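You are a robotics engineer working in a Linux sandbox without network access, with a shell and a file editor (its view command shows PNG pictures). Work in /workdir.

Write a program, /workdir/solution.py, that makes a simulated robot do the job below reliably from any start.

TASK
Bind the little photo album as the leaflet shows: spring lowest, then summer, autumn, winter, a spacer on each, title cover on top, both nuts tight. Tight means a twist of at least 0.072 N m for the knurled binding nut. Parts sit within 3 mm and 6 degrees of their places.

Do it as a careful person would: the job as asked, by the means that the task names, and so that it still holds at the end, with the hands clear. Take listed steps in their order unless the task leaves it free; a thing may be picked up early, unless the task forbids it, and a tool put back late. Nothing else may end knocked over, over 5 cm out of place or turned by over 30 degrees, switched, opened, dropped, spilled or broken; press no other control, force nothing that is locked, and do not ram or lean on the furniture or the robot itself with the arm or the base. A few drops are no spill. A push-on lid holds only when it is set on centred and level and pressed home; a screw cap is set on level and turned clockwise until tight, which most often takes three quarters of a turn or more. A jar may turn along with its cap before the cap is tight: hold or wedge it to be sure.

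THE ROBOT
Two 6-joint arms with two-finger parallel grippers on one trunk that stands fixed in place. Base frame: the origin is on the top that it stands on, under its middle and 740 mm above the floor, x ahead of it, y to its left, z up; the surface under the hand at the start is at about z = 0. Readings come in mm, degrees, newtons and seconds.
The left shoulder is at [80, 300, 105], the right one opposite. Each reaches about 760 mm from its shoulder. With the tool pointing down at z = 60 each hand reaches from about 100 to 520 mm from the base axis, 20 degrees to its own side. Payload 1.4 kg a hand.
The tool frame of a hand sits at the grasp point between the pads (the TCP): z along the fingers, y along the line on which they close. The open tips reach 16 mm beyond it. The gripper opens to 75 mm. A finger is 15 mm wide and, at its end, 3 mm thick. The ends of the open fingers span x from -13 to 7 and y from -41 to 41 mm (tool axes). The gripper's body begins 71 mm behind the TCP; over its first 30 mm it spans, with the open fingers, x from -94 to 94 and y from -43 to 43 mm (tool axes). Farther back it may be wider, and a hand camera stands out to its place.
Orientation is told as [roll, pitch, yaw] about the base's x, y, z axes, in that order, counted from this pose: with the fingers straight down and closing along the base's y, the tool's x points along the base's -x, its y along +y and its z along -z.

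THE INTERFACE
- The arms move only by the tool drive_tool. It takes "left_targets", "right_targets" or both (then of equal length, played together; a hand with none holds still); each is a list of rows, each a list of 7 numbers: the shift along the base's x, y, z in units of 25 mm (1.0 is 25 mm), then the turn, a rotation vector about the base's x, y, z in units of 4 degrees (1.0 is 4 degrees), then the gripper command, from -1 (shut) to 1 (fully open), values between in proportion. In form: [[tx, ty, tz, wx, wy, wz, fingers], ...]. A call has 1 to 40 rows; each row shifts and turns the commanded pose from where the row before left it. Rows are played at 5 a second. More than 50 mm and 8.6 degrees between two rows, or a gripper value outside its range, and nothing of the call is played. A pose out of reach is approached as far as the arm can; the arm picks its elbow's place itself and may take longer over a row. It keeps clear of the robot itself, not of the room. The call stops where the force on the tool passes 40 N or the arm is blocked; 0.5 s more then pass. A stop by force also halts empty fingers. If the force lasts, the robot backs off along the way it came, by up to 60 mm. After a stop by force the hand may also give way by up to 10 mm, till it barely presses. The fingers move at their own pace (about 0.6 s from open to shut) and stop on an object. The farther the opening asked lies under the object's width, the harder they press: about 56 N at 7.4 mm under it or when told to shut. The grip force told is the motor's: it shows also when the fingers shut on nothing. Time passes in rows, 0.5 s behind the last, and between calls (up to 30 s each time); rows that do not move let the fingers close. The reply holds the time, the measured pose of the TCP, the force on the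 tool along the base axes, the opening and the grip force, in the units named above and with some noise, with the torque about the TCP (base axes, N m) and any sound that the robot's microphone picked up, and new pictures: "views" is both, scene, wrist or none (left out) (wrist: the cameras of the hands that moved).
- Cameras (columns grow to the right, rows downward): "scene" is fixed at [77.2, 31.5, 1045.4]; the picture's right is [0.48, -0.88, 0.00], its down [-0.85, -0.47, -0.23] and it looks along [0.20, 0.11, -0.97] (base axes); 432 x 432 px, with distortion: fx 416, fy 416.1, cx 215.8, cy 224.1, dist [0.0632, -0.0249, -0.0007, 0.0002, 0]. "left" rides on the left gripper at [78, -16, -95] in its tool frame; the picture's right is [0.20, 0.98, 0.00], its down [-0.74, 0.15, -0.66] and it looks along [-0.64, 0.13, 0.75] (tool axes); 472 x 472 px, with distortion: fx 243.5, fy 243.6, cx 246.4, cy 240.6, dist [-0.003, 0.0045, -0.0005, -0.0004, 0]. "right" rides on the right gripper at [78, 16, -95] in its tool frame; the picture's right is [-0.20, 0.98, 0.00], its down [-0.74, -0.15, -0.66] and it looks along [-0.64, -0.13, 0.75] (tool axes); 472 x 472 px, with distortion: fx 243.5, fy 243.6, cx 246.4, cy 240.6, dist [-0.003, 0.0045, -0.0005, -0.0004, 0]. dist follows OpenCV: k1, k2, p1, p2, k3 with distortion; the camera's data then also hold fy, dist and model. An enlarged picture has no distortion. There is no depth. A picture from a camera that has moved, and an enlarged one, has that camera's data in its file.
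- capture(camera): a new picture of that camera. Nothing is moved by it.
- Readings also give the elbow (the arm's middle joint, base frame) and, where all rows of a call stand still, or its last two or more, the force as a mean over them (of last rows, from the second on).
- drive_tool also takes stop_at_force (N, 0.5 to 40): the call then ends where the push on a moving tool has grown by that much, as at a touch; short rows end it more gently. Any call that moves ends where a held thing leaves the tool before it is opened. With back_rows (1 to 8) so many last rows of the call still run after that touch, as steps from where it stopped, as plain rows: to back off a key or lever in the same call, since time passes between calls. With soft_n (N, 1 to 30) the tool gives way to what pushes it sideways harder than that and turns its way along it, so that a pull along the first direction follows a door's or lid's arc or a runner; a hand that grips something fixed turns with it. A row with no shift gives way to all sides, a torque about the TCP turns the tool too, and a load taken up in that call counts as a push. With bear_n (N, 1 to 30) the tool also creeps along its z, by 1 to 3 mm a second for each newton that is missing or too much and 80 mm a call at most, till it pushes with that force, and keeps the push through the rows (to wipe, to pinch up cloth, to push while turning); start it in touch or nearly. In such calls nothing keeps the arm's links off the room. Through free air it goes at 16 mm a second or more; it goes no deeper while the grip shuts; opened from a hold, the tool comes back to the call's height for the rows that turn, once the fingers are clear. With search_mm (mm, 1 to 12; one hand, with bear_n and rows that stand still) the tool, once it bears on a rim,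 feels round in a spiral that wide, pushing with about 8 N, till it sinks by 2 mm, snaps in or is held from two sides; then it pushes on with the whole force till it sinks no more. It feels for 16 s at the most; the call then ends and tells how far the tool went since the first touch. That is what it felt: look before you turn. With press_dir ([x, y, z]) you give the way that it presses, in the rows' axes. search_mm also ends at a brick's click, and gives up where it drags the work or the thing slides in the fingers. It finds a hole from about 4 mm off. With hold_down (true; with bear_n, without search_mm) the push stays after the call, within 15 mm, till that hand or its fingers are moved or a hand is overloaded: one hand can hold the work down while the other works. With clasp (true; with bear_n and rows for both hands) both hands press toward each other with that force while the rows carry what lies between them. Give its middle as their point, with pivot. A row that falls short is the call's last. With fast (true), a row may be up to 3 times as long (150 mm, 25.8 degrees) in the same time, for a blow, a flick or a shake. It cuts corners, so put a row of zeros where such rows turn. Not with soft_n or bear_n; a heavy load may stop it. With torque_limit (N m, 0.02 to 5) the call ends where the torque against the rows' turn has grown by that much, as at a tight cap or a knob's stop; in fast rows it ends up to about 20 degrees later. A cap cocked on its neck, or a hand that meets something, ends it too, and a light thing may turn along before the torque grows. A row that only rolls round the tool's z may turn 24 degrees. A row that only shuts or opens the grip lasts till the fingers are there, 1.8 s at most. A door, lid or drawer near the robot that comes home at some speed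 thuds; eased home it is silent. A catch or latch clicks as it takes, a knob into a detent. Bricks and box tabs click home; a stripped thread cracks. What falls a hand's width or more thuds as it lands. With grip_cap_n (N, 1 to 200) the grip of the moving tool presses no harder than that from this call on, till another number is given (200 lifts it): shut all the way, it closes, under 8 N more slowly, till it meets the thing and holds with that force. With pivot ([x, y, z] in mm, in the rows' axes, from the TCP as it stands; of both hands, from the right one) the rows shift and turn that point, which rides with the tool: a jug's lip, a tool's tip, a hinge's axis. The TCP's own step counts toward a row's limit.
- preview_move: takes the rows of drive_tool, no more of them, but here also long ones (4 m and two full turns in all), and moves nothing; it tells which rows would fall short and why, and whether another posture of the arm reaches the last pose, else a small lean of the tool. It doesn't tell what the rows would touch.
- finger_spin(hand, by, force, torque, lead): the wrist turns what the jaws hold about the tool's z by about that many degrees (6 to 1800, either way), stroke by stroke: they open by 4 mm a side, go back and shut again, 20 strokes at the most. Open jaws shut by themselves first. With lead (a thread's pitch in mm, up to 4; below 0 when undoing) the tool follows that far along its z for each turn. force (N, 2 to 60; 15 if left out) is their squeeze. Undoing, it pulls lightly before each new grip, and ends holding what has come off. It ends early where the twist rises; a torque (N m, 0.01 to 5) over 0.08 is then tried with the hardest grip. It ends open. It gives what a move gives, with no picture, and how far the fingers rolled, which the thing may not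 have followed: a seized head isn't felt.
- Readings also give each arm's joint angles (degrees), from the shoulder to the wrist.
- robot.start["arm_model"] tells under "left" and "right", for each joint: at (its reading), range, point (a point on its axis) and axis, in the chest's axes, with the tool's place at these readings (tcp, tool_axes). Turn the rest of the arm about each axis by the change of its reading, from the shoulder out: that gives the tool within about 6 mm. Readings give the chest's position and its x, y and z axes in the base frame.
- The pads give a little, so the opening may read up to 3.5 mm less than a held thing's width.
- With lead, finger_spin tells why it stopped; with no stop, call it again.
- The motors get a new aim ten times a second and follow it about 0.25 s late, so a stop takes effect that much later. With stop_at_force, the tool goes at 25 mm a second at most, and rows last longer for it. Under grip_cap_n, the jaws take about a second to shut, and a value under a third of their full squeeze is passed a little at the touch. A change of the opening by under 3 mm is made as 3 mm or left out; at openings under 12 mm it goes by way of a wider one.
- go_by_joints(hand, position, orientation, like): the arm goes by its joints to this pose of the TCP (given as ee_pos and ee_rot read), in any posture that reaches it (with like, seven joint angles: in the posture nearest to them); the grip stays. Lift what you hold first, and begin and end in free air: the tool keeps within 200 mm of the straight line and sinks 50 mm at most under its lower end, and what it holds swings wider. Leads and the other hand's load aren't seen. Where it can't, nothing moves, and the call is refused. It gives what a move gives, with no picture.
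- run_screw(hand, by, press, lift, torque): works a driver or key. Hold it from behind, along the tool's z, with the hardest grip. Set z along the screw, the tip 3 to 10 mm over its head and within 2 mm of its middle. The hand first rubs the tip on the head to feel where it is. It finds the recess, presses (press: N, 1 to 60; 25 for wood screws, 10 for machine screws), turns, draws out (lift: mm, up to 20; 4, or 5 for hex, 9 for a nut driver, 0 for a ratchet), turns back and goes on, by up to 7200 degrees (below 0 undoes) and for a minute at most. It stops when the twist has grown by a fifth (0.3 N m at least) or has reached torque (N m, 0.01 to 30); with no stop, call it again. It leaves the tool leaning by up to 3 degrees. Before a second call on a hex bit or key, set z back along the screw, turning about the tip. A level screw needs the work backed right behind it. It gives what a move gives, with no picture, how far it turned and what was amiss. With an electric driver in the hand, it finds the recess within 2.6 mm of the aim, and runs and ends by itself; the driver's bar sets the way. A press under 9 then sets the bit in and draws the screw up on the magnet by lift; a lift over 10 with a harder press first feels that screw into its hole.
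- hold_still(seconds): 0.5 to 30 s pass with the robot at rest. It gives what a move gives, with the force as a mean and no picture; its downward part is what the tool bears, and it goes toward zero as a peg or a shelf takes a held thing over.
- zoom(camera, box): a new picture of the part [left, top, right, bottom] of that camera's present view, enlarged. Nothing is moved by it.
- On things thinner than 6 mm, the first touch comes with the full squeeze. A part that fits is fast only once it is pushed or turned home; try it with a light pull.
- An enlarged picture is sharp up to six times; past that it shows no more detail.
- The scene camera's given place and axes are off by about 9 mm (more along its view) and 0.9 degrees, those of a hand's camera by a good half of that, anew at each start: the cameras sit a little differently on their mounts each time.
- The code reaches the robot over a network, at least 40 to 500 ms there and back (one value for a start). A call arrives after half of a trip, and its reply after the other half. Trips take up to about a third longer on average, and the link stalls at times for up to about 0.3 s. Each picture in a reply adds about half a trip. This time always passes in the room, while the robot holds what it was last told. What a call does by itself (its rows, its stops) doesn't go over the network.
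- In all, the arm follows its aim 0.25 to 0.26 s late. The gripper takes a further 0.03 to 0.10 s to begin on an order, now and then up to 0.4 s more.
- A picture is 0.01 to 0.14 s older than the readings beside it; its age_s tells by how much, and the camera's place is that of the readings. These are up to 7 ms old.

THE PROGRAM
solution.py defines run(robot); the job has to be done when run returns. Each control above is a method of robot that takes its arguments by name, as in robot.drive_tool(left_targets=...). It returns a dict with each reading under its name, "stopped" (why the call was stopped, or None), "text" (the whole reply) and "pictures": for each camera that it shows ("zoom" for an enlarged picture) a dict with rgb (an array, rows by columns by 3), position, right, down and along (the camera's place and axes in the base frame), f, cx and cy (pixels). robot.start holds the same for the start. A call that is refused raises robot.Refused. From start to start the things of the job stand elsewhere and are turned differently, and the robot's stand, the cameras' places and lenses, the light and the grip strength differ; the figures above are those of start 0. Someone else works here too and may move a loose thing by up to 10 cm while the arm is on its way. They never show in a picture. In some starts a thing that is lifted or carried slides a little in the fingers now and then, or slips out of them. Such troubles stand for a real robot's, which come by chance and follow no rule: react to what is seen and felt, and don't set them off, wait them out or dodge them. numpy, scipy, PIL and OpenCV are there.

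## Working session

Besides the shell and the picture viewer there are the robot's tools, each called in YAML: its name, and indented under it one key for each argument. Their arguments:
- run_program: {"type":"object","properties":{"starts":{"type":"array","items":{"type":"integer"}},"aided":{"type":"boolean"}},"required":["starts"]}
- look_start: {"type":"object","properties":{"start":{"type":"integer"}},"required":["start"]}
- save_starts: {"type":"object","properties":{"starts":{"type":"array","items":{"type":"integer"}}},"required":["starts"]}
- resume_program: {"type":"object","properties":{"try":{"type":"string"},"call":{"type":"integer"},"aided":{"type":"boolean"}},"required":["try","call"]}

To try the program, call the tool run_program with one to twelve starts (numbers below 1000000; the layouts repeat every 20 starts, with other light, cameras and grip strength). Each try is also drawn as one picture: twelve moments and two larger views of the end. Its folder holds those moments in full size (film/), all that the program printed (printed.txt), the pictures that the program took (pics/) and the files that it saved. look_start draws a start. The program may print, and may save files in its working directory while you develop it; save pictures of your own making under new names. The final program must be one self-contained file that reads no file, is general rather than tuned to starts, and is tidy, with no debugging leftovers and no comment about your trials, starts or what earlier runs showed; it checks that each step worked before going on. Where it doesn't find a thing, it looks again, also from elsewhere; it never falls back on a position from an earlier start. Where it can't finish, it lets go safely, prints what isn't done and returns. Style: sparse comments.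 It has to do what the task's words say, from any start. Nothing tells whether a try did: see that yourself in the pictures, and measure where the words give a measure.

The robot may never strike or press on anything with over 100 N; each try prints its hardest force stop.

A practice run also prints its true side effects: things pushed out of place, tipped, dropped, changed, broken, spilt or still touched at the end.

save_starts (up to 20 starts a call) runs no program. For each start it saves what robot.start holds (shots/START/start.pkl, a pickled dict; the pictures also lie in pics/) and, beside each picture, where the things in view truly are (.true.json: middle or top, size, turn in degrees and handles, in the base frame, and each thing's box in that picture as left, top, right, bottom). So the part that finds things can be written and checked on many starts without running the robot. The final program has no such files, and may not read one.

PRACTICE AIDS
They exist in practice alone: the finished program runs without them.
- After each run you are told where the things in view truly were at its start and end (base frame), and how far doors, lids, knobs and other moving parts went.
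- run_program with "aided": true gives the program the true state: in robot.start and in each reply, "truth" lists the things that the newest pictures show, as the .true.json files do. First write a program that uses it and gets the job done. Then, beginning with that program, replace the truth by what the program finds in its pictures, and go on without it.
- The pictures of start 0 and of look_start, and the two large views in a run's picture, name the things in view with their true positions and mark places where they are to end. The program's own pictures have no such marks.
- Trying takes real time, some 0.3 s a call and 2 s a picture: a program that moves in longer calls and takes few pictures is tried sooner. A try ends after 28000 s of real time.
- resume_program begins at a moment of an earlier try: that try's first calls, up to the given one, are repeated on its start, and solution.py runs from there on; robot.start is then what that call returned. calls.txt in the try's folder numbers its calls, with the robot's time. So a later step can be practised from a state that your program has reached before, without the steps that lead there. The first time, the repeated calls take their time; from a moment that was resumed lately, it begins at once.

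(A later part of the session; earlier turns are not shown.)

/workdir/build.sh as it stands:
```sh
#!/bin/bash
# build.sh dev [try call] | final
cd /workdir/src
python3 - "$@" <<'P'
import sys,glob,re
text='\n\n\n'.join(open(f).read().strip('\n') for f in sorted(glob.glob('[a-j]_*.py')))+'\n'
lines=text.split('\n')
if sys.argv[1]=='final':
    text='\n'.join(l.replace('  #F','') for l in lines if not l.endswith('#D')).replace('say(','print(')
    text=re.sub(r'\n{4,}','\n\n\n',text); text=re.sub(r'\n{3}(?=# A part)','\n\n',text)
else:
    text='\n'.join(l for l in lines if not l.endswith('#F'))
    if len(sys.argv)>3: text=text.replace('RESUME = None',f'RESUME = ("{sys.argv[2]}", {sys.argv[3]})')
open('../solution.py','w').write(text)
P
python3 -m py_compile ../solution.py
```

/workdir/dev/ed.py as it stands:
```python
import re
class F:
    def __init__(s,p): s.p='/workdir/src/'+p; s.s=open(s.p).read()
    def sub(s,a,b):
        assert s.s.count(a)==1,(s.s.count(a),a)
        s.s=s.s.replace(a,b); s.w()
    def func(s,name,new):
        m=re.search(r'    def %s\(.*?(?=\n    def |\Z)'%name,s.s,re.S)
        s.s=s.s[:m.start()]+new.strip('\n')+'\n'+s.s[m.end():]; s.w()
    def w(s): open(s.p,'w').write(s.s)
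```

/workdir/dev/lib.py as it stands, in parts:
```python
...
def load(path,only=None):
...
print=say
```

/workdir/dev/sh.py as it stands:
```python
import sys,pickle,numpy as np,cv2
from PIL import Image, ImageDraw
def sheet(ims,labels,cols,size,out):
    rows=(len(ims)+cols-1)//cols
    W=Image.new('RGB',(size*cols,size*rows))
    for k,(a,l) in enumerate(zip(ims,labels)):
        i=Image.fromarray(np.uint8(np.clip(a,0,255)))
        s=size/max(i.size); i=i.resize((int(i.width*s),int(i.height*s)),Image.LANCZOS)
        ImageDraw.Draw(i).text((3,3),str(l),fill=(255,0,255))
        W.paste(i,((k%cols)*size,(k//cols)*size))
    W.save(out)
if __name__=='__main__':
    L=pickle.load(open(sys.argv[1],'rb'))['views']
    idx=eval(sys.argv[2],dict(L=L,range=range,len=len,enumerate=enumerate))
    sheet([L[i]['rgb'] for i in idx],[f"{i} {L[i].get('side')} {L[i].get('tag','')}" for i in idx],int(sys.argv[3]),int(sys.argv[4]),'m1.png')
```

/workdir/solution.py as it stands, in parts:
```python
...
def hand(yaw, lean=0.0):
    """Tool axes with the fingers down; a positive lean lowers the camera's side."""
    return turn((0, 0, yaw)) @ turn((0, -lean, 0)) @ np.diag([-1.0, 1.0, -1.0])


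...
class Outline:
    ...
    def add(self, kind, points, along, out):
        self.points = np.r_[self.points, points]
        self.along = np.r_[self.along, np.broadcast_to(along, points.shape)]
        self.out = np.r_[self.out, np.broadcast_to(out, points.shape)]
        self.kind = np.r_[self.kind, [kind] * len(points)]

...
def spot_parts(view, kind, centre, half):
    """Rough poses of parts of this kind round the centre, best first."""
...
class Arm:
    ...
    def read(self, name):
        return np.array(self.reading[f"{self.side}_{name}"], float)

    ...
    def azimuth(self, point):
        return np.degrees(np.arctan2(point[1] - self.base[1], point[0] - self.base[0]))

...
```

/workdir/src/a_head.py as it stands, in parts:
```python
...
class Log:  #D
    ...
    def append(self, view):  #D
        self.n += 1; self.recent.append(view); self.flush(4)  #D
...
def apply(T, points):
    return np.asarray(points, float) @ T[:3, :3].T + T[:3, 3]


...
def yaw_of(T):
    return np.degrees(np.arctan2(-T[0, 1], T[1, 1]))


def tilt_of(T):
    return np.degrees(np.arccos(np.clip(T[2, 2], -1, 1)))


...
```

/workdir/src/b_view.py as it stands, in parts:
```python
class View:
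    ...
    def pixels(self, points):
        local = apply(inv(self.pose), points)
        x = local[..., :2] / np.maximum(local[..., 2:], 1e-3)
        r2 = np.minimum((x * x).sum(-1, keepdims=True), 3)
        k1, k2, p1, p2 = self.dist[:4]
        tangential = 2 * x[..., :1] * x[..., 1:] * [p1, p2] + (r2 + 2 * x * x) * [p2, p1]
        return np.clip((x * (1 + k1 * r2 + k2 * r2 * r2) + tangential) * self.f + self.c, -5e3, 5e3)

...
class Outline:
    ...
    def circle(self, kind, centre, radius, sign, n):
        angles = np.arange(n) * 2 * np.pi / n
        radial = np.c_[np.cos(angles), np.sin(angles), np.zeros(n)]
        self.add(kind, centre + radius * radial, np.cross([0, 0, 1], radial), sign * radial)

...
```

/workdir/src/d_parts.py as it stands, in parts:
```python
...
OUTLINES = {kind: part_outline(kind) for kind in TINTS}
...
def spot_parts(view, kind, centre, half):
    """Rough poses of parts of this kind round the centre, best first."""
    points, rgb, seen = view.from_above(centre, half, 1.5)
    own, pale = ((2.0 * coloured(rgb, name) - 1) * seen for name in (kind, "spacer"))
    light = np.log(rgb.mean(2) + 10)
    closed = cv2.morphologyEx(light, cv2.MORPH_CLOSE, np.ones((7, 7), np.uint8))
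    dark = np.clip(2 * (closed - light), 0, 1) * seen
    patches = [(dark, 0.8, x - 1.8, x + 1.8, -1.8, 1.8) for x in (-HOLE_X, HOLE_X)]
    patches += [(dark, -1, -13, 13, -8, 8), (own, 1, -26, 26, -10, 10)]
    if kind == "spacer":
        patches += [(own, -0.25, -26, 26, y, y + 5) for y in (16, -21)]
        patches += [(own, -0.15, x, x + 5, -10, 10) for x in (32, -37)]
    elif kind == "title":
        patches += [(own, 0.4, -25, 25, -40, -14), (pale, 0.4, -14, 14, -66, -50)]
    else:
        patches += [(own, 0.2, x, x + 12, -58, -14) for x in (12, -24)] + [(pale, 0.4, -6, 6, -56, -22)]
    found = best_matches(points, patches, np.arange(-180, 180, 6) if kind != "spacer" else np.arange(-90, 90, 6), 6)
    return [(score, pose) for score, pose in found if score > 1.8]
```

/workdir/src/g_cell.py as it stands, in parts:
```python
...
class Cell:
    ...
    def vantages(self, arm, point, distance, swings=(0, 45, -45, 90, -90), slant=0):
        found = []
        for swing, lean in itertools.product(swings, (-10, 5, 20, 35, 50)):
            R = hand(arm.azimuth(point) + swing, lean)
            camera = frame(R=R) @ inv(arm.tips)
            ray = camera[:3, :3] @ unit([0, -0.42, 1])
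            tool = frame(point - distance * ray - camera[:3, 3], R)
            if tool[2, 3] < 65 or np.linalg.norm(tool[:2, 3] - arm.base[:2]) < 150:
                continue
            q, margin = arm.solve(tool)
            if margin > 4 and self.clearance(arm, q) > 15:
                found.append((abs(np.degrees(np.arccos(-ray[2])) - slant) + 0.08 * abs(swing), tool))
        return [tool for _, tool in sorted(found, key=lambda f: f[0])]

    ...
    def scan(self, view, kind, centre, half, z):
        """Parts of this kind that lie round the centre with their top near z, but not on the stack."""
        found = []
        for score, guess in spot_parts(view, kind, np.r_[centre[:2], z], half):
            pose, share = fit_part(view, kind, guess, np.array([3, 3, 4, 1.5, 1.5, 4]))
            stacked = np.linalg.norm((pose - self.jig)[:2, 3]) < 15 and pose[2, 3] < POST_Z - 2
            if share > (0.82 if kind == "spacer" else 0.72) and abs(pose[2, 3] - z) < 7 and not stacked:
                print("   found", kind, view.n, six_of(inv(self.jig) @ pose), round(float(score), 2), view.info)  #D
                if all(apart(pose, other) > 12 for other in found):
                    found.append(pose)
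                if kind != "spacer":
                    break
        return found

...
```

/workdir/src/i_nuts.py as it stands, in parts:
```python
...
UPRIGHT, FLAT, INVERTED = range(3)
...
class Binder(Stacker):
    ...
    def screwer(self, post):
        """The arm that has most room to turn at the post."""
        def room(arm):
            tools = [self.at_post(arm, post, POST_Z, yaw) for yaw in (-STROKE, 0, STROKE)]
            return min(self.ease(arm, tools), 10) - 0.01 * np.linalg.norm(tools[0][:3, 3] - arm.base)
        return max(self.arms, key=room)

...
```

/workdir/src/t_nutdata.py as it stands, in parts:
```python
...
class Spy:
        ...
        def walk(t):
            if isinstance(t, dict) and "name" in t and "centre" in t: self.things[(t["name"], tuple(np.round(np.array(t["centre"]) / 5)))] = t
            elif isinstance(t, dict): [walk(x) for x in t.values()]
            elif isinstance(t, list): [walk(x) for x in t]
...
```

```bash
cd /workdir/runs; cat 04[179]_*/trace.txt | grep "found" | python3 -c "
import sys,re,collections,numpy as np
D=collections.defaultdict(list)
for l in sys.stdin:
    m=re.match(r'\s+found (\w+) (\d+) \[(.*?)\] (\S+) \(\[(.*?)\]',l)
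    if m:
        p=list(map(float,m[3].split())); sh=eval(m[5])
        D[m[1] + ('*' if abs(p[5])>60 and m[1]!='spacer' else '')].append((float(m[4]),np.prod(sh)**(1/3),sh[2]))
for k,v in D.items():
    v=np.sort(np.array(v),0); print(k,'score',v[:5,0],'share',v[:6,1].round(2),'holes',v[:6,2])
"; cd ../dev; cat > q12.py <<'E'
from lib import *
ims=[]
for run,n in (('049_start101',49),('049_start127',27)):
    V,d=load(f'../runs/{run}/log.pkl',{n}); v=V[n]
    c=[c for c in v.calls if c[0]=='winter']; print([(round(x[-1][1],2),round(yaw_of(x[-1][0]))) for x in c])
    pose=c[-1][-1][0]; im=255*(v.rgb.clip(0,255)/255)**.8*(0.75+0.25*v.clear[...,None])
    uv=v.pixels(apply(pose,OUTLINES['winter'].points)); ims.append(im.copy())
    c=uv.mean(0); im=cv2.resize(cv2.getRectSubPix(im.astype(np.float32),(160,160),tuple(map(float,c))),None,fx=3,fy=3,interpolation=cv2.INTER_CUBIC)
    for p in (uv-c+80)*3: cv2.circle(im,tuple(int(a) for a in p),1,(255,0,0),-1)
    ims.append(im)
sheet(ims,list(range(4)),4,380,'m1.png')
E
python3 q12.py
```

```text
spring score [2.02 2.34 2.4  2.43 2.47] share [0.97 0.98 0.98 0.98 0.99 0.99] holes [0.91 0.94 0.96 0.96 0.97 0.97]
spacer score [1.92 2.03 2.09 2.18 2.32] share [0.83 0.85 0.88 0.88 0.89 0.9 ] holes [0.67 0.69 0.72 0.74 0.74 0.75]
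autumn score [2.05 2.09 2.23 2.3  2.33] share [0.86 0.87 0.89 0.9  0.9  0.91] holes [0.81 0.85 0.85 0.88 0.88 0.89]
title score [1.84 2.17 2.34 3.13 3.19] share [0.84 0.9  0.91 0.92 0.93 0.93] holes [0.6  0.77 0.8  0.8  0.81 0.82]
summer score [2.56 2.64 2.76 2.82 2.89] share [0.87 0.9  0.91 0.91 0.91 0.92] holes [0.79 0.83 0.87 0.93 0.93 0.93]
winter score [3.15 3.17 3.2  3.26 3.28] share [0.89 0.95 0.96 0.97 0.98 0.98] holes [0.96 0.96 0.96 0.97 0.97 0.97]
winter* score [2.21 2.22 2.29 2.75] share [0.73 0.75 0.76 0.81] holes [0.42 0.49 0.54 0.61]
[(0.76, -175)]
[(0.25, -25), (0.25, 155), (0.75, -173)]
```

View /workdir/dev/m1.png

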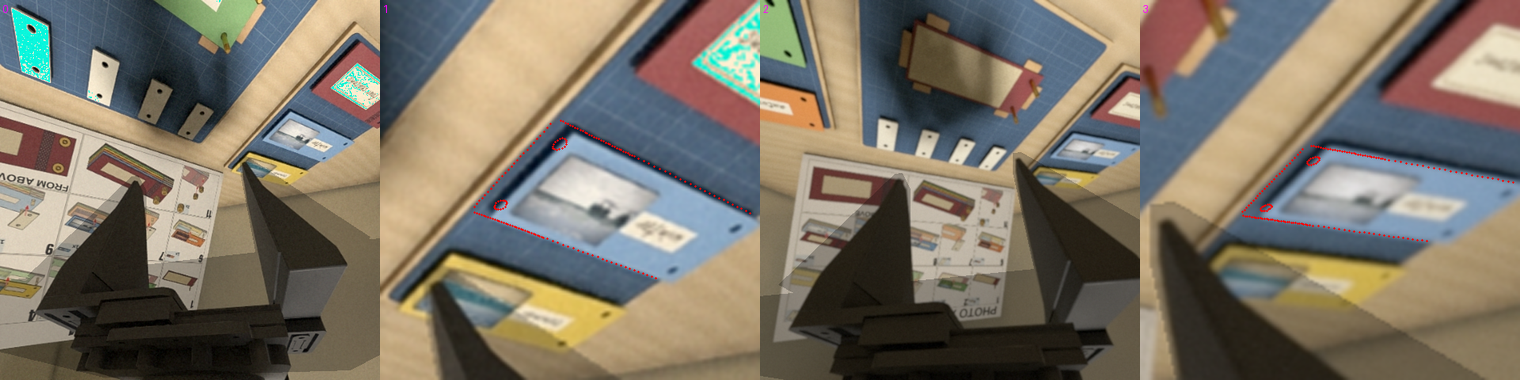

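```bash
cd /workdir/dev; cat > e.py <<'E'
from ed import F
f=F('g_cell.py')
f.sub('''        found = []
        for score, guess in spot_parts(''','''        found, enough = [], 0.82 if kind in ("spacer", "winter") else 0.72
        for score, guess in spot_parts(''')
f.sub('''share > (0.82 if kind == "spacer" else 0.72) and''','''share > enough and''')
E
python3 e.py; cd ..; ./build.sh final; wc -l solution.py; awk 'length>120{print FILENAME": "FNR": "length": "$0}' solution.py; grep -n -e "#" -e "print(" -e "open(" -e pickle -e "\.n\b" -e "\.info" -e "\.alt" solution.py; python3 -m pyflakes solution.py 2>&1 | head; tail -32 solution.py
```

```text
1708 solution.py
solution.py: 1400: 121:             regrips = [hand(toward + 180, 30), hand(toward, -30)] if rest == FLAT else [hand(screwer.azimuth(spot) + 60)]
solution.py: 1574: 121:                 centred = np.linalg.norm(threaded[:2]) < 1.1 + 0.5 * turned and abs(threaded[2] - middle[2] - higher) < 3
15:# A part's frame lies between its holes on its top face, with y toward the bound end.
16:# The jig's frame lies between the posts at table height, with the same axes.
449:# A nut's frame lies at its middle with z along the bore; on a lying nut, x points down.
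580:# The tool frame here lies between the very ends of the fingers.
1699:            print("Not done:", ", ".join(name for name, _ in steps[k:]), "-", trouble)
1702:        print("The album is bound and both nuts are tight.")
1708:            print(f"The {arm.side} arm could not be parked.")
python3.13: No module named pyflakes
            aside, _, z = apply(seen, (0, -100, 0))
            if z < self.seat(last)[2, 3] + 1.1:
                return
            if pushes == 4:
                raise Failed("the album does not lie flat")
            if abs(aside) > 1.2:
                edge = np.copysign(HALF_WIDTH, aside), -100, 0
                self.shove(arm, apply(seen, edge), 180 * (aside > 0), abs(aside) + 2)
            else:
                self.shove(arm, apply(seen, (0, far_end("title"), 0)), 90, 3.5)


def run(robot):
    binder = Binder(robot)
    steps = [("calibration", binder.prepare)]
    steps += [(f"layer {k + 1} ({kind})", functools.partial(binder.stack, k)) for k, kind in enumerate(ORDER)]
    steps += [(f"nut {k + 1}", functools.partial(binder.fasten, post)) for k, post in enumerate(POSTS)]
    steps += [("last check", binder.look_over)]
    for k, (_, step) in enumerate(steps):
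        try:
            step()
        except Exception as trouble:
            print("Not done:", ", ".join(name for name, _ in steps[k:]), "-", trouble)
            break
    else:
        print("The album is bound and both nuts are tight.")
    for arm in sorted(binder.arms, key=lambda arm: arm is not binder.busy):
        try:
            binder.let_go(arm, None)
            binder.park(arm)
        except (Lost, robot.Refused):
            print(f"The {arm.side} arm could not be parked.")
```

```bash
cd /workdir/dev; cat > e.py <<'E'
from ed import F
f=F('i_nuts.py')
f.sub('''            regrips = [hand(toward + 180, 30), hand(toward, -30)] if rest == FLAT else [hand(screwer.azimuth(spot) + 60)]
''','''            regrips = [hand(screwer.azimuth(spot) + 60)]
            if rest == FLAT:
                regrips = [hand(toward + 180, 30), hand(toward, -30)]
''')
f.sub('''                centred = np.linalg.norm(threaded[:2]) < 1.1 + 0.5 * turned and abs(threaded[2] - middle[2] - higher) < 3
''','''                centred = np.linalg.norm(threaded[:2]) < 1.1 + 0.5 * turned
                centred &= abs(threaded[2] - middle[2] - higher) < 3
''')
E
python3 e.py; cd ..; ./build.sh final; cat > dev/lint.py <<'E'
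import ast,builtins,collections
src=open('/workdir/solution.py').read(); t=ast.parse(src)
loads=collections.Counter(n.id for n in ast.walk(t) if isinstance(n,ast.Name) and isinstance(n.ctx,ast.Load))
attrs=collections.Counter(n.attr for n in ast.walk(t) if isinstance(n,ast.Attribute) and isinstance(n.ctx,ast.Load))
top=set()
for n in t.body:
    if isinstance(n,(ast.FunctionDef,ast.ClassDef)): top.add(n.name)
    elif isinstance(n,ast.Assign): top|={x.id for a in n.targets for x in ast.walk(a) if isinstance(x,ast.Name)}
    elif isinstance(n,(ast.Import,ast.ImportFrom)): top|={(a.asname or a.name) for a in n.names}
print('unused top',[k for k in top if not loads[k]])
for c in t.body:
    if isinstance(c,ast.ClassDef): print(c.name,'unused methods',[f.name for f in c.body if isinstance(f,ast.FunctionDef) and not attrs[f.name] and f.name!='__init__'])
print('attrs set, never read',{n.attr for n in ast.walk(t) if isinstance(n,ast.Attribute) and isinstance(n.ctx,ast.Store) and not attrs[n.attr]})
for f in ast.walk(t):
    if isinstance(f,ast.FunctionDef):
        st={n.id for n in ast.walk(f) if isinstance(n,ast.Name) and isinstance(n.ctx,ast.Store)}|{a.arg for n in ast.walk(f) if isinstance(n,ast.arguments) for a in n.args+([n.kwarg] if n.kwarg else [])}|{n.name for n in ast.walk(f) if isinstance(n,(ast.FunctionDef,ast.ExceptHandler)) and n is not f and n.name}
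        ld={n.id for n in ast.walk(f) if isinstance(n,ast.Name) and isinstance(n.ctx,ast.Load)}
        u=st-ld-{'_','self'}; m=ld-st-top-set(dir(builtins))
        if u or m: print(f.name,'unused',u,'undefined',m)
print('long',[i+1 for i,l in enumerate(src.split('\n')) if len(l)>120], 'lines',src.count('\n'))
E
python3 dev/lint.py; sed -n 1,40p solution.py
```

```text
unused top ['tilt_of', 'run']
Failed unused methods []
Lost unused methods []
View unused methods []
Outline unused methods []
Arm unused methods []
Cell unused methods []
Stacker unused methods []
Binder unused methods []
attrs set, never read set()
scan unused {'score'} undefined set()
misfit unused set() undefined {'self'}
over_album unused set() undefined {'self'}
room unused set() undefined {'self', 'post'}
long [] lines 1711
"""Binds the photo album: pages, spacers and cover onto the posts, then both nuts.

The hand cameras measure everything. The jig's board gives their true poses, which calibrate
the arms; parts are found by colour and fitted by their edges, before and after each step.
Lengths are in mm and angles in degrees.
"""
import functools
import itertools

import cv2
import numpy as np
from scipy.optimize import least_squares
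from scipy.spatial.transform import Rotation

# A part's frame lies between its holes on its top face, with y toward the bound end.
# The jig's frame lies between the posts at table height, with the same axes.
HALF_WIDTH, MARGIN = 28.0, 12.0
THICK = {"spring": 1.7, "summer": 1.7, "autumn": 1.7, "winter": 1.7, "spacer": 3.0, "title": 3.0}
PAGE_LENGTH, HOLE_X, HOLE_R = 150.0, 19.0, 3.0
MAT_Z, COVER_Z, REST_Z, POST_Z = 9.0, 12.0, 17.0, 42.0
NUT_R, NUT_H, FACE_R, BORE_R = 7.0, 12.0, 6.67, 2.85
ORDER = ["spring", "spacer", "summer", "spacer", "autumn", "spacer", "winter", "spacer", "title"]
POSTS = [np.array([x, 0.0, 0.0]) for x in (HOLE_X, -HOLE_X)]
OPEN = 75.0


class Failed(Exception):
    """The job cannot go on."""


class Lost(Exception):
    """A step went wrong and has to be begun anew; near is where to look for the thing."""

    def __init__(self, near):
        super().__init__(f"a step went wrong near {np.round(near[:3, 3])}")
        self.near = near[:3, 3]


def turn(vector):
    return cv2.Rodrigues(np.radians(np.asarray(vector, float)))[0]
```

```bash
cd /workdir/dev; cat > e.py <<'E'
from ed import F
f=F('a_head.py')
f.sub('''def tilt_of(T):
    return np.degrees(np.arccos(np.clip(T[2, 2], -1, 1)))
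''','''def tilt_of(T):  #D
    return np.degrees(np.arccos(np.clip(T[2, 2], -1, 1)))  #D
''')
f=F('d_parts.py')
f.sub("return [(score, pose) for score, pose in found if score > 1.8]","return [pose for score, pose in found if score > 1.8]")
f=F('g_cell.py')
f.sub("for score, guess in spot_parts(","for guess in spot_parts(")
f.sub("round(float(score), 2), view.info)","0, view.info)")
E
python3 e.py; cd ..; ./build.sh final; python3 dev/lint.py | grep -v "unused methods \[\]"; python3 - <<'E'
import re
s=open('/workdir/solution.py').read()
print(re.findall(r'\n{4,}',s), [s[:m.start()].count('\n') for m in re.finditer(r'\n\n\n +',s)], [s[:m.start()].count('\n') for m in re.finditer(r' +\n',s)])
E
cp solution.py dev/final_051.py
```

```text
unused top ['run']
attrs set, never read set()
misfit unused set() undefined {'self'}
over_album unused set() undefined {'self'}
room unused set() undefined {'post', 'self'}
long [] lines 1707
[] [] []
```

run_program:
  starts: [200,201,202,203,204,205,206,207,208,209,210,211]

```text
start 200: the program ran to its end; ended at 1541 s after 783 calls; force stops 0; side effects: none; picture: runs/051_start200/film.png
truly, at the start (base frame, mm): green album page middle [319.0, -167.0, 20.0], turned -92.0 degrees; spacer strip middle [417.0, 200.0, 19.0], turned -90.0 degrees; yellow album page middle [459.0, 411.0, 20.0], turned -83.0 degrees; spacer strip middle [417.0, 142.0, 19.0], turned -90.0 degrees; orange album page middle [406.0, -171.0, 20.0], turned -92.0 degrees; spacer strip middle [417.0, 84.0, 19.0], turned -90.0 degrees; blue album page middle [373.0, 401.0, 20.0], turned -83.0 degrees; spacer strip middle [417.0, 26.0, 19.0], turned -90.0 degrees; title cover middle [287.0, 391.0, 19.0], turned -83.0 degrees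; knurled binding nut middle [232.0, -114.0, 15.0], turned 55.0 degrees; knurled binding nut middle [218.0, -219.0, 15.0], turned 35.0 degrees; blue craft board middle [319.0, -167.0, 9.0], turned -92.0 degrees; blue craft board middle [373.0, 401.0, 9.0], turned -83.0 degrees; blue craft board middle [342.0, 113.0, 9.0], turned -90.0 degrees; back cover middle [302.0, 113.0, 26.0], turned -90.0 degrees; leaflet middle [606.0, 106.0, 133.0], turned -90.0 degrees
truly, at the end (base frame, mm): yellow album page middle [302.0, 114.0, 19.0], turned -90.0 degrees; orange album page middle [302.0, 114.0, 24.0], turned -90.0 degrees; blue album page middle [302.0, 114.0, 29.0], turned -90.0 degrees; title cover middle [302.0, 114.0, 33.0], turned -89.0 degrees; knurled binding nut middle [283.0, 177.0, 41.0], turned 170.0 degrees; knurled binding nut middle [321.0, 177.0, 41.0], turned -158.0 degrees; blue craft board middle [319.0, -167.0, 9.0], turned -92.0 degrees; blue craft board middle [373.0, 401.0, 9.0], turned -83.0 degrees; back cover middle [302.0, 114.0, 26.0], turned -90.0 degrees; blue craft board middle [342.0, 114.0, 9.0], turned -90.0 degrees
The album is bound and both nuts are tight.

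start 201: the program ran to its end; ended at 1489 s after 791 calls; force stops 0; side effects: none; picture: runs/051_start201/film.png
truly, at the start (base frame, mm): green album page middle [349.0, -378.0, 20.0], turned -96.0 degrees; spacer strip middle [417.0, -12.0, 19.0], turned -90.0 degrees; yellow album page middle [450.0, 178.0, 20.0], turned -85.0 degrees; spacer strip middle [417.0, -70.0, 19.0], turned -90.0 degrees; orange album page middle [435.0, -387.0, 20.0], turned -96.0 degrees; spacer strip middle [417.0, -128.0, 19.0], turned -90.0 degrees; blue album page middle [363.0, 170.0, 20.0], turned -85.0 degrees; spacer strip middle [417.0, -186.0, 19.0], turned -90.0 degrees; title cover middle [277.0, 161.0, 19.0], turned -85.0 degrees; knurled binding nut middle [232.0, -435.0, 15.0], turned -84.0 degrees; blue craft board middle [349.0, -378.0, 9.0], turned -96.0 degrees; blue craft board middle [363.0, 170.0, 9.0], turned -85.0 degrees; blue craft board middle [342.0, -99.0, 9.0], turned -90.0 degrees; back cover middle [302.0, -99.0, 26.0], turned -90.0 degrees; leaflet middle [607.0, -99.0, 133.0], turned -90.0 degrees
truly, at the end (base frame, mm): green album page middle [303.0, -98.0, 14.0], turned -90.0 degrees; spacer strip middle [302.0, -35.0, 15.0], turned -90.0 degrees; yellow album page middle [302.0, -98.0, 19.0], turned -90.0 degrees; spacer strip middle [302.0, -35.0, 20.0], turned -90.0 degrees; orange album page middle [302.0, -98.0, 24.0], turned -90.0 degrees; spacer strip middle [302.0, -35.0, 25.0], turned -90.0 degrees; blue album page middle [302.0, -98.0, 29.0], turned -90.0 degrees; spacer strip middle [302.0, -35.0, 30.0], turned -90.0 degrees; title cover middle [302.0, -98.0, 33.0], turned -90.0 degrees; knurled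 binding nut middle [283.0, -35.0, 41.0], turned 67.0 degrees; knurled binding nut middle [321.0, -35.0, 41.0], turned 27.0 degrees; blue craft board middle [349.0, -378.0, 9.0], turned -96.0 degrees; blue craft board middle [363.0, 170.0, 9.0], turned -85.0 degrees
The album is bound and both nuts are tight.

start 202: the program ran to its end; ended at 1407 s after 767 calls; force stops 0; side effects: none; picture: runs/051_start202/film.png
truly, at the start (base frame, mm): green album page middle [341.0, -417.0, 20.0], turned -92.0 degrees; spacer strip middle [417.0, -83.0, 19.0], turned -90.0 degrees; yellow album page middle [411.0, 123.0, 20.0], turned -86.0 degrees; spacer strip middle [417.0, -141.0, 19.0], turned -90.0 degrees; orange album page middle [428.0, -421.0, 20.0], turned -92.0 degrees; spacer strip middle [417.0, -199.0, 19.0], turned -90.0 degrees; blue album page middle [324.0, 117.0, 20.0], turned -86.0 degrees; spacer strip middle [417.0, -257.0, 19.0], turned -90.0 degrees; title cover middle [238.0, 111.0, 19.0], turned -86.0 degrees; knurled binding nut middle [288.0, -513.0, 6.0], turned -5.0 degrees; knurled binding nut middle [257.0, -469.0, 15.0], turned -58.0 degrees; blue craft board middle [324.0, 117.0, 9.0], turned -86.0 degrees; blue craft board middle [341.0, -417.0, 9.0], turned -92.0 degrees; blue craft board middle [342.0, -170.0, 9.0], turned -90.0 degrees; back cover middle [302.0, -170.0, 26.0], turned -90.0 degrees; leaflet middle [607.0, -170.0, 133.0], turned -90.0 degrees
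truly, at the end (base frame, mm): green album page middle [303.0, -169.0, 14.0], turned -88.0 degrees; spacer strip middle [301.0, -106.0, 15.0], turned -88.0 degrees; yellow album page middle [302.0, -169.0, 19.0], turned -89.0 degrees; spacer strip middle [302.0, -106.0, 20.0], turned -89.0 degrees; orange album page middle [303.0, -169.0, 24.0], turned -89.0 degrees; spacer strip middle [302.0, -106.0, 25.0], turned -89.0 degrees; blue album page middle [302.0, -169.0, 29.0], turned -89.0 degrees; spacer strip middle [301.0, -106.0, 30.0], turned -89.0 degrees; title cover middle [302.0, -169.0, 33.0], turned -89.0 degrees; knurled binding nut middle [283.0, -106.0, 41.0], turned -4.0 degrees; knurled binding nut middle [321.0, -106.0, 41.0], turned 92.0 degrees; blue craft board middle [324.0, 117.0, 9.0], turned -86.0 degrees; blue craft board middle [342.0, -417.0, 9.0], turned -92.0 degrees; back cover middle [302.0, -169.0, 26.0], turned -90.0 degrees; blue craft board middle [342.0, -169.0, 9.0], turned -90.0 degrees
The album is bound and both nuts are tight.

start 203: the program ran to its end; ended at 1365 s after 783 calls; force stops 0; side effects: none; picture: runs/051_start203/film.png
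truly, at the start (base frame, mm): green album page middle [342.0, -415.0, 20.0], turned -90.0 degrees; spacer strip middle [417.0, -83.0, 19.0], turned -90.0 degrees; yellow album page middle [447.0, 130.0, 20.0], turned -80.0 degrees; spacer strip middle [417.0, -141.0, 19.0], turned -90.0 degrees; orange album page middle [429.0, -415.0, 20.0], turned -90.0 degrees; spacer strip middle [417.0, -199.0, 19.0], turned -90.0 degrees; blue album page middle [361.0, 115.0, 20.0], turned -80.0 degrees; spacer strip middle [417.0, -257.0, 19.0], turned -90.0 degrees; title cover middle [275.0, 100.0, 19.0], turned -80.0 degrees; knurled binding nut middle [279.0, -500.0, 15.0], turned 120.0 degrees; knurled binding nut middle [207.0, -506.0, 6.0], turned 92.0 degrees; blue craft board middle [361.0, 115.0, 9.0], turned -80.0 degrees; blue craft board middle [342.0, -415.0, 9.0], turned -90.0 degrees; blue craft board middle [342.0, -170.0, 9.0], turned -90.0 degrees; back cover middle [302.0, -170.0, 26.0], turned -90.0 degrees; leaflet middle [607.0, -170.0, 133.0], turned -90.0 degrees
truly, at the end (base frame, mm): green album page middle [304.0, -169.0, 14.0], turned -89.0 degrees; spacer strip middle [302.0, -106.0, 15.0], turned -89.0 degrees; yellow album page middle [303.0, -169.0, 19.0], turned -89.0 degrees; spacer strip middle [302.0, -106.0, 20.0], turned -89.0 degrees; orange album page middle [303.0, -169.0, 24.0], turned -89.0 degrees; spacer strip middle [302.0, -106.0, 25.0], turned -89.0 degrees; blue album page middle [302.0, -169.0, 29.0], turned -89.0 degrees; spacer strip middle [302.0, -106.0, 30.0], turned -89.0 degrees; title cover middle [302.0, -169.0, 33.0], turned -89.0 degrees; knurled binding nut middle [321.0, -106.0, 41.0], turned -89.0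 degrees; knurled binding nut middle [283.0, -106.0, 41.0], turned 138.0 degrees; blue craft board middle [361.0, 115.0, 9.0], turned -80.0 degrees; blue craft board middle [342.0, -415.0, 9.0], turned -90.0 degrees; back cover middle [302.0, -169.0, 26.0], turned -90.0 degrees; blue craft board middle [342.0, -169.0, 9.0], turned -90.0 degrees
The album is bound and both nuts are tight.

start 204: the program ran to its end; ended at 1661 s after 730 calls; force stops 0; side effects: none; picture: runs/051_start204/film.png
truly, at the start (base frame, mm): green album page middle [332.0, -72.0, 20.0], turned -89.0 degrees; spacer strip middle [417.0, 271.0, 19.0], turned -90.0 degrees; yellow album page middle [393.0, 489.0, 20.0], turned -70.0 degrees; spacer strip middle [417.0, 213.0, 19.0], turned -90.0 degrees; orange album page middle [419.0, -69.0, 20.0], turned -89.0 degrees; spacer strip middle [417.0, 155.0, 19.0], turned -90.0 degrees; blue album page middle [311.0, 459.0, 20.0], turned -70.0 degrees; spacer strip middle [417.0, 97.0, 19.0], turned -90.0 degrees; title cover middle [229.0, 429.0, 19.0], turned -70.0 degrees; knurled binding nut middle [216.0, -51.0, 15.0], turned 16.0 degrees; knurled binding nut middle [253.0, -153.0, 15.0], turned 104.0 degrees; blue craft board middle [332.0, -72.0, 9.0], turned -89.0 degrees; blue craft board middle [311.0, 459.0, 9.0], turned -70.0 degrees; blue craft board middle [342.0, 184.0, 9.0], turned -90.0 degrees; back cover middle [302.0, 184.0, 26.0], turned -90.0 degrees
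truly, at the end (base frame, mm): yellow album page middle [301.0, 184.0, 19.0], turned -90.0 degrees; orange album page middle [301.0, 184.0, 24.0], turned -90.0 degrees; blue album page middle [301.0, 184.0, 29.0], turned -90.0 degrees; title cover middle [302.0, 185.0, 33.0], turned -90.0 degrees; knurled binding nut middle [321.0, 247.0, 41.0], turned 86.0 degrees; knurled binding nut middle [283.0, 247.0, 41.0], turned -100.0 degrees; blue craft board middle [311.0, 459.0, 9.0], turned -70.0 degrees; blue craft board middle [332.0, -72.0, 9.0], turned -89.0 degrees; back cover middle [302.0, 184.0, 26.0], turned -90.0 degrees; blue craft board middle [342.0, 184.0, 9.0], turned -90.0 degrees
The album is bound and both nuts are tight.

start 205: the program ran to its end; ended at 1577 s after 852 calls; force stops 0; side effects: none; picture: runs/051_start205/film.png
truly, at the start (base frame, mm): green album page middle [342.0, -344.0, 20.0], turned -90.0 degrees; spacer strip middle [417.0, -12.0, 19.0], turned -90.0 degrees; yellow album page middle [450.0, 185.0, 20.0], turned -93.0 degrees; spacer strip middle [417.0, -70.0, 19.0], turned -90.0 degrees; orange album page middle [429.0, -344.0, 20.0], turned -90.0 degrees; spacer strip middle [417.0, -128.0, 19.0], turned -90.0 degrees; blue album page middle [363.0, 190.0, 20.0], turned -93.0 degrees; spacer strip middle [417.0, -186.0, 19.0], turned -90.0 degrees; title cover middle [277.0, 195.0, 19.0], turned -93.0 degrees; knurled binding nut middle [209.0, -393.0, 6.0], turned 87.0 degrees; blue craft board middle [363.0, 190.0, 9.0], turned -93.0 degrees; blue craft board middle [342.0, -344.0, 9.0], turned -90.0 degrees; blue craft board middle [342.0, -99.0, 9.0], turned -90.0 degrees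; back cover middle [302.0, -99.0, 26.0], turned -90.0 degrees; leaflet middle [607.0, -99.0, 133.0], turned -90.0 degrees
truly, at the end (base frame, mm): green album page middle [303.0, -99.0, 14.0], turned -90.0 degrees; spacer strip middle [303.0, -36.0, 15.0], turned -90.0 degrees; yellow album page middle [303.0, -99.0, 19.0], turned -90.0 degrees; spacer strip middle [303.0, -36.0, 20.0], turned -90.0 degrees; orange album page middle [302.0, -99.0, 24.0], turned -90.0 degrees; spacer strip middle [302.0, -36.0, 25.0], turned -90.0 degrees; blue album page middle [301.0, -99.0, 29.0], turned -91.0 degrees; spacer strip middle [302.0, -36.0, 30.0], turned -90.0 degrees; title cover middle [302.0, -98.0, 33.0], turned -90.0 degrees; knurled binding nut middle [284.0, -36.0, 41.0], turned -76.0 degrees; knurled binding nut middle [322.0, -36.0, 41.0], turned -168.0 degrees; blue craft board middle [342.0, -344.0, 9.0], turned -90.0 degrees; blue craft board middle [363.0, 190.0, 9.0], turned -93.0 degrees; back cover middle [303.0, -99.0, 26.0], turned -90.0 degrees; blue craft board middle [342.0, -99.0, 9.0], turned -90.0 degrees
The album is bound and both nuts are tight.

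start 206: the program ran to its end; ended at 1499 s after 706 calls; force stops 0; side effects: none; picture: runs/051_start206/film.png
truly, at the start (base frame, mm): green album page middle [343.0, -64.0, 20.0], turned -90.0 degrees; spacer strip middle [417.0, 271.0, 19.0], turned -90.0 degrees; yellow album page middle [402.0, 444.0, 20.0], turned -89.0 degrees; spacer strip middle [417.0, 213.0, 19.0], turned -90.0 degrees; orange album page middle [430.0, -63.0, 20.0], turned -90.0 degrees; spacer strip middle [417.0, 155.0, 19.0], turned -90.0 degrees; blue album page middle [315.0, 443.0, 20.0], turned -89.0 degrees; spacer strip middle [417.0, 97.0, 19.0], turned -90.0 degrees; title cover middle [228.0, 442.0, 19.0], turned -89.0 degrees; knurled binding nut middle [248.0, -4.0, 15.0], turned -80.0 degrees; knurled binding nut middle [258.0, -99.0, 15.0], turned -90.0 degrees; blue craft board middle [342.0, 184.0, 9.0], turned -90.0 degrees; back cover middle [302.0, 184.0, 26.0], turned -90.0 degrees; blue craft board middle [315.0, 443.0, 9.0], turned -89.0 degrees; blue craft board middle [343.0, -64.0, 9.0], turned -90.0 degrees; leaflet middle [607.0, 184.0, 133.0], turned -90.0 degrees
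truly, at the end (base frame, mm): yellow album page middle [301.0, 184.0, 19.0], turned -90.0 degrees; orange album page middle [301.0, 185.0, 24.0], turned -90.0 degrees; title cover middle [301.0, 185.0, 33.0], turned -90.0 degrees; knurled binding nut middle [321.0, 248.0, 41.0], turned 51.0 degrees; knurled binding nut middle [283.0, 248.0, 40.0], turned -71.0 degrees; blue craft board middle [315.0, 443.0, 9.0], turned -89.0 degrees; blue craft board middle [343.0, -64.0, 9.0], turned -90.0 degrees; back cover middle [302.0, 185.0, 26.0], turned -90.0 degrees; blue craft board middle [342.0, 184.0, 9.0], turned -90.0 degrees
The album is bound and both nuts are tight.

start 207: the program ran to its end; ended at 1495 s after 768 calls; force stops 0; side effects: none; picture: runs/051_start207/film.png
truly, at the start (base frame, mm): green album page middle [323.0, -344.0, 20.0], turned -88.0 degrees; spacer strip middle [417.0, -12.0, 19.0], turned -90.0 degrees; yellow album page middle [430.0, 168.0, 20.0], turned -83.0 degrees; spacer strip middle [417.0, -70.0, 19.0], turned -90.0 degrees; orange album page middle [410.0, -341.0, 20.0], turned -88.0 degrees; spacer strip middle [417.0, -128.0, 19.0], turned -90.0 degrees; blue album page middle [344.0, 158.0, 20.0], turned -83.0 degrees; spacer strip middle [417.0, -186.0, 19.0], turned -90.0 degrees; title cover middle [258.0, 148.0, 19.0], turned -83.0 degrees; knurled binding nut middle [227.0, -302.0, 15.0], turned -54.0 degrees; knurled binding nut middle [234.0, -422.0, 15.0], turned -156.0 degrees; blue craft board middle [344.0, 158.0, 9.0], turned -83.0 degrees; blue craft board middle [323.0, -344.0, 9.0], turned -88.0 degrees; blue craft board middle [342.0, -99.0, 9.0], turned -90.0 degrees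; back cover middle [302.0, -99.0, 26.0], turned -90.0 degrees; leaflet middle [607.0, -99.0, 133.0], turned -90.0 degrees
truly, at the end (base frame, mm): green album page middle [303.0, -98.0, 14.0], turned -90.0 degrees; spacer strip middle [302.0, -35.0, 15.0], turned -90.0 degrees; yellow album page middle [302.0, -98.0, 19.0], turned -90.0 degrees; spacer strip middle [302.0, -35.0, 20.0], turned -90.0 degrees; orange album page middle [302.0, -98.0, 24.0], turned -90.0 degrees; spacer strip middle [302.0, -35.0, 25.0], turned -90.0 degrees; blue album page middle [302.0, -98.0, 29.0], turned -90.0 degrees; spacer strip middle [302.0, -35.0, 30.0], turned -90.0 degrees; title cover middle [302.0, -98.0, 33.0], turned -90.0 degrees; knurled binding nut middle [283.0, -35.0, 41.0], turned 102.0 degrees; knurled binding nut middle [321.0, -35.0, 41.0], turned 2.0 degrees; blue craft board middle [323.0, -344.0, 9.0], turned -88.0 degrees; blue craft board middle [344.0, 158.0, 9.0], turned -83.0 degrees; back cover middle [302.0, -98.0, 26.0], turned -90.0 degrees; blue craft board middle [342.0, -98.0, 9.0], turned -90.0 degrees
The album is bound and both nuts are tight.

start 208: the program ran to its end; ended at 1370 s after 746 calls; force stops 0; side effects: none; picture: runs/051_start208/film.png
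truly, at the start (base frame, mm): green album page middle [337.0, -60.0, 20.0], turned -91.0 degrees; spacer strip middle [417.0, 271.0, 19.0], turned -90.0 degrees; yellow album page middle [408.0, 463.0, 20.0], turned -90.0 degrees; spacer strip middle [417.0, 213.0, 19.0], turned -90.0 degrees; orange album page middle [424.0, -61.0, 20.0], turned -91.0 degrees; spacer strip middle [417.0, 155.0, 19.0], turned -90.0 degrees; blue album page middle [321.0, 464.0, 20.0], turned -90.0 degrees; spacer strip middle [417.0, 97.0, 19.0], turned -90.0 degrees; title cover middle [234.0, 464.0, 19.0], turned -90.0 degrees; knurled binding nut middle [277.0, -144.0, 15.0], turned -23.0 degrees; knurled binding nut middle [208.0, 12.0, 6.0], turned 87.0 degrees; blue craft board middle [337.0, -60.0, 9.0], turned -91.0 degrees; blue craft board middle [321.0, 464.0, 9.0], turned -90.0 degrees; blue craft board middle [342.0, 184.0, 9.0], turned -90.0 degrees; back cover middle [302.0, 184.0, 26.0], turned -90.0 degrees
truly, at the end (base frame, mm): green album page middle [301.0, 184.0, 14.0], turned -90.0 degrees; yellow album page middle [302.0, 184.0, 19.0], turned -90.0 degrees; orange album page middle [302.0, 184.0, 24.0], turned -89.0 degrees; title cover middle [301.0, 185.0, 33.0], turned -90.0 degrees; knurled binding nut middle [283.0, 247.0, 41.0], turned -136.0 degrees; knurled binding nut middle [321.0, 247.0, 41.0], turned 48.0 degrees; blue craft board middle [321.0, 464.0, 9.0], turned -90.0 degrees; blue craft board middle [337.0, -60.0, 9.0], turned -91.0 degrees; back cover middle [302.0, 184.0, 26.0], turned -90.0 degrees; blue craft board middle [342.0, 184.0, 9.0], turned -90.0 degrees
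The album is bound and both nuts are tight.

start 209: the program ran to its end; ended at 1449 s after 749 calls; force stops 0; side effects: none; picture: runs/051_start209/film.png
truly, at the start (base frame, mm): green album page middle [342.0, -415.0, 20.0], turned -90.0 degrees; spacer strip middle [417.0, -83.0, 19.0], turned -90.0 degrees; yellow album page middle [400.0, 82.0, 20.0], turned -84.0 degrees; spacer strip middle [417.0, -141.0, 19.0], turned -90.0 degrees; orange album page middle [429.0, -415.0, 20.0], turned -90.0 degrees; spacer strip middle [417.0, -199.0, 19.0], turned -90.0 degrees; blue album page middle [314.0, 74.0, 20.0], turned -84.0 degrees; spacer strip middle [417.0, -257.0, 19.0], turned -90.0 degrees; title cover middle [227.0, 65.0, 19.0], turned -84.0 degrees; knurled binding nut middle [263.0, -486.0, 15.0], turned -29.0 degrees; knurled binding nut middle [233.0, -509.0, 6.0], turned 1.0 degrees; blue craft board middle [342.0, -415.0, 9.0], turned -90.0 degrees; blue craft board middle [342.0, -170.0, 9.0], turned -90.0 degrees; back cover middle [302.0, -170.0, 26.0], turned -90.0 degrees; blue craft board middle [314.0, 74.0, 9.0], turned -84.0 degrees; leaflet middle [607.0, -170.0, 133.0], turned -90.0 degrees
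truly, at the end (base frame, mm): green album page middle [303.0, -169.0, 14.0], turned -90.0 degrees; spacer strip middle [302.0, -106.0, 15.0], turned -90.0 degrees; yellow album page middle [303.0, -169.0, 19.0], turned -90.0 degrees; spacer strip middle [302.0, -106.0, 20.0], turned -90.0 degrees; orange album page middle [302.0, -169.0, 24.0], turned -90.0 degrees; spacer strip middle [302.0, -106.0, 25.0], turned -90.0 degrees; blue album page middle [302.0, -169.0, 29.0], turned -90.0 degrees; spacer strip middle [302.0, -106.0, 30.0], turned -91.0 degrees; title cover middle [302.0, -169.0, 33.0], turned -90.0 degrees; knurled binding nut middle [321.0, -106.0, 41.0], turned 135.0 degrees; knurled binding nut middle [283.0, -106.0, 41.0], turned -158.0 degrees; blue craft board middle [342.0, -415.0, 9.0], turned -90.0 degrees; blue craft board middle [314.0, 74.0, 9.0], turned -84.0 degrees; back cover middle [302.0, -169.0, 26.0], turned -90.0 degrees; blue craft board middle [342.0, -169.0, 9.0], turned -90.0 degrees
The album is bound and both nuts are tight.

start 210: the program ran to its end; ended at 1394 s after 689 calls; force stops 0; side effects: none; picture: runs/051_start210/film.png
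truly, at the start (base frame, mm): green album page middle [325.0, -411.0, 20.0], turned -94.0 degrees; spacer strip middle [417.0, -83.0, 19.0], turned -90.0 degrees; yellow album page middle [411.0, 106.0, 20.0], turned -92.0 degrees; spacer strip middle [417.0, -141.0, 19.0], turned -90.0 degrees; orange album page middle [412.0, -417.0, 20.0], turned -94.0 degrees; spacer strip middle [417.0, -199.0, 19.0], turned -90.0 degrees; blue album page middle [324.0, 108.0, 20.0], turned -92.0 degrees; spacer strip middle [417.0, -257.0, 19.0], turned -90.0 degrees; title cover middle [237.0, 110.0, 19.0], turned -92.0 degrees; knurled binding nut middle [216.0, -479.0, 15.0], turned 44.0 degrees; knurled binding nut middle [238.0, -439.0, 15.0], turned -94.0 degrees; blue craft board middle [324.0, 108.0, 9.0], turned -92.0 degrees; blue craft board middle [325.0, -411.0, 9.0], turned -94.0 degrees; blue craft board middle [342.0, -170.0, 9.0], turned -90.0 degrees; back cover middle [302.0, -170.0, 26.0], turned -90.0 degrees; leaflet middle [607.0, -170.0, 133.0], turned -90.0 degrees
truly, at the end (base frame, mm): green album page middle [303.0, -168.0, 14.0], turned -90.0 degrees; spacer strip middle [302.0, -105.0, 15.0], turned -90.0 degrees; yellow album page middle [302.0, -168.0, 19.0], turned -90.0 degrees; spacer strip middle [302.0, -105.0, 20.0], turned -89.0 degrees; orange album page middle [303.0, -168.0, 24.0], turned -89.0 degrees; spacer strip middle [302.0, -105.0, 25.0], turned -90.0 degrees; blue album page middle [303.0, -168.0, 29.0], turned -90.0 degrees; spacer strip middle [302.0, -105.0, 30.0], turned -90.0 degrees; title cover middle [302.0, -168.0, 33.0], turned -90.0 degrees; knurled binding nut middle [284.0, -105.0, 41.0], turned -137.0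 degrees; knurled binding nut middle [322.0, -105.0, 41.0], turned 46.0 degrees; blue craft board middle [324.0, 108.0, 9.0], turned -92.0 degrees; blue craft board middle [325.0, -411.0, 9.0], turned -94.0 degrees; back cover middle [303.0, -168.0, 26.0], turned -90.0 degrees; blue craft board middle [342.0, -169.0, 9.0], turned -90.0 degrees
The album is bound and both nuts are tight.

start 211: the program ran to its end; ended at 1342 s after 736 calls; force stops 0; side effects: none; picture: runs/051_start211/film.png
truly, at the start (base frame, mm): green album page middle [321.0, -96.0, 20.0], turned -81.0 degrees; spacer strip middle [417.0, 271.0, 19.0], turned -90.0 degrees; yellow album page middle [425.0, 450.0, 20.0], turned -97.0 degrees; spacer strip middle [417.0, 213.0, 19.0], turned -90.0 degrees; orange album page middle [407.0, -83.0, 20.0], turned -81.0 degrees; spacer strip middle [417.0, 155.0, 19.0], turned -90.0 degrees; blue album page middle [338.0, 461.0, 20.0], turned -97.0 degrees; spacer strip middle [417.0, 97.0, 19.0], turned -90.0 degrees; title cover middle [252.0, 472.0, 19.0], turned -97.0 degrees; knurled binding nut middle [211.0, -67.0, 15.0], turned 151.0 degrees; knurled binding nut middle [211.0, -146.0, 15.0], turned 133.0 degrees; blue craft board middle [321.0, -96.0, 9.0], turned -81.0 degrees; blue craft board middle [338.0, 461.0, 9.0], turned -97.0 degrees; blue craft board middle [342.0, 184.0, 9.0], turned -90.0 degrees; back cover middle [302.0, 184.0, 26.0], turned -90.0 degrees
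truly, at the end (base frame, mm): yellow album page middle [302.0, 184.0, 19.0], turned -90.0 degrees; orange album page middle [303.0, 184.0, 24.0], turned -90.0 degrees; title cover middle [302.0, 184.0, 33.0], turned -90.0 degrees; knurled binding nut middle [321.0, 247.0, 41.0], turned -97.0 degrees; knurled binding nut middle [283.0, 247.0, 41.0], turned -153.0 degrees; blue craft board middle [338.0, 461.0, 9.0], turned -97.0 degrees; blue craft board middle [321.0, -96.0, 9.0], turned -81.0 degrees; back cover middle [303.0, 184.0, 26.0], turned -90.0 degrees; blue craft board middle [343.0, 184.0, 9.0], turned -90.0 degrees
The album is bound and both nuts are tight.
```

```bash
cd /workdir; cmp solution.py dev/final_051.py && echo same; ls runs/051_start200 runs/051_start200/film; ls runs/051_start200/pics | tail -4; ls runs/051_start200/pics | wc -l; tail -5 runs/051_start200/calls.txt | cut -c1-400; grep -i -m3 -e torque runs/051_start200/calls.txt | cut -c1-400
```

```text
same
runs/051_start200:
calls.txt
film
film.png
pics
printed.txt
solution.py

runs/051_start200/film:
00_0s.png
01_46s.png
02_120s.png
03_173s.png
04_246s.png
05_383s.png
06_527s.png
07_813s.png
08_953s.png
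09_1121s.png
10_1385s.png
11_1541s.png
832_zoom.json
832_zoom.png
837_left.json
837_left.png
498
779 1530.2 s drive_tool
780 1531.6 s drive_tool
781 1538.5 s drive_tool
782 1539.8 s drive_tool
783 1541.1 s drive_tool
```

```bash
cd /workdir/dev; cat > ends.py <<'E'
import sys,glob,cv2,numpy as np
from sh import sheet
ims,names=[],[]
for d in sorted(glob.glob(f'../runs/{sys.argv[1]}_start*')):
    p=sorted(glob.glob(d+'/pics/*_left.png')+glob.glob(d+'/pics/*_right.png'),key=lambda s:int(s.split('/')[-1].split('_')[0]))[-1]
    ims.append(cv2.imread(p)[:330,70:400,::-1].astype(np.float32)); names.append(d[-3:])
sheet(ims,names,4,340,'m1.png')
E
python3 ends.py 051
```

```text
(no output)
```

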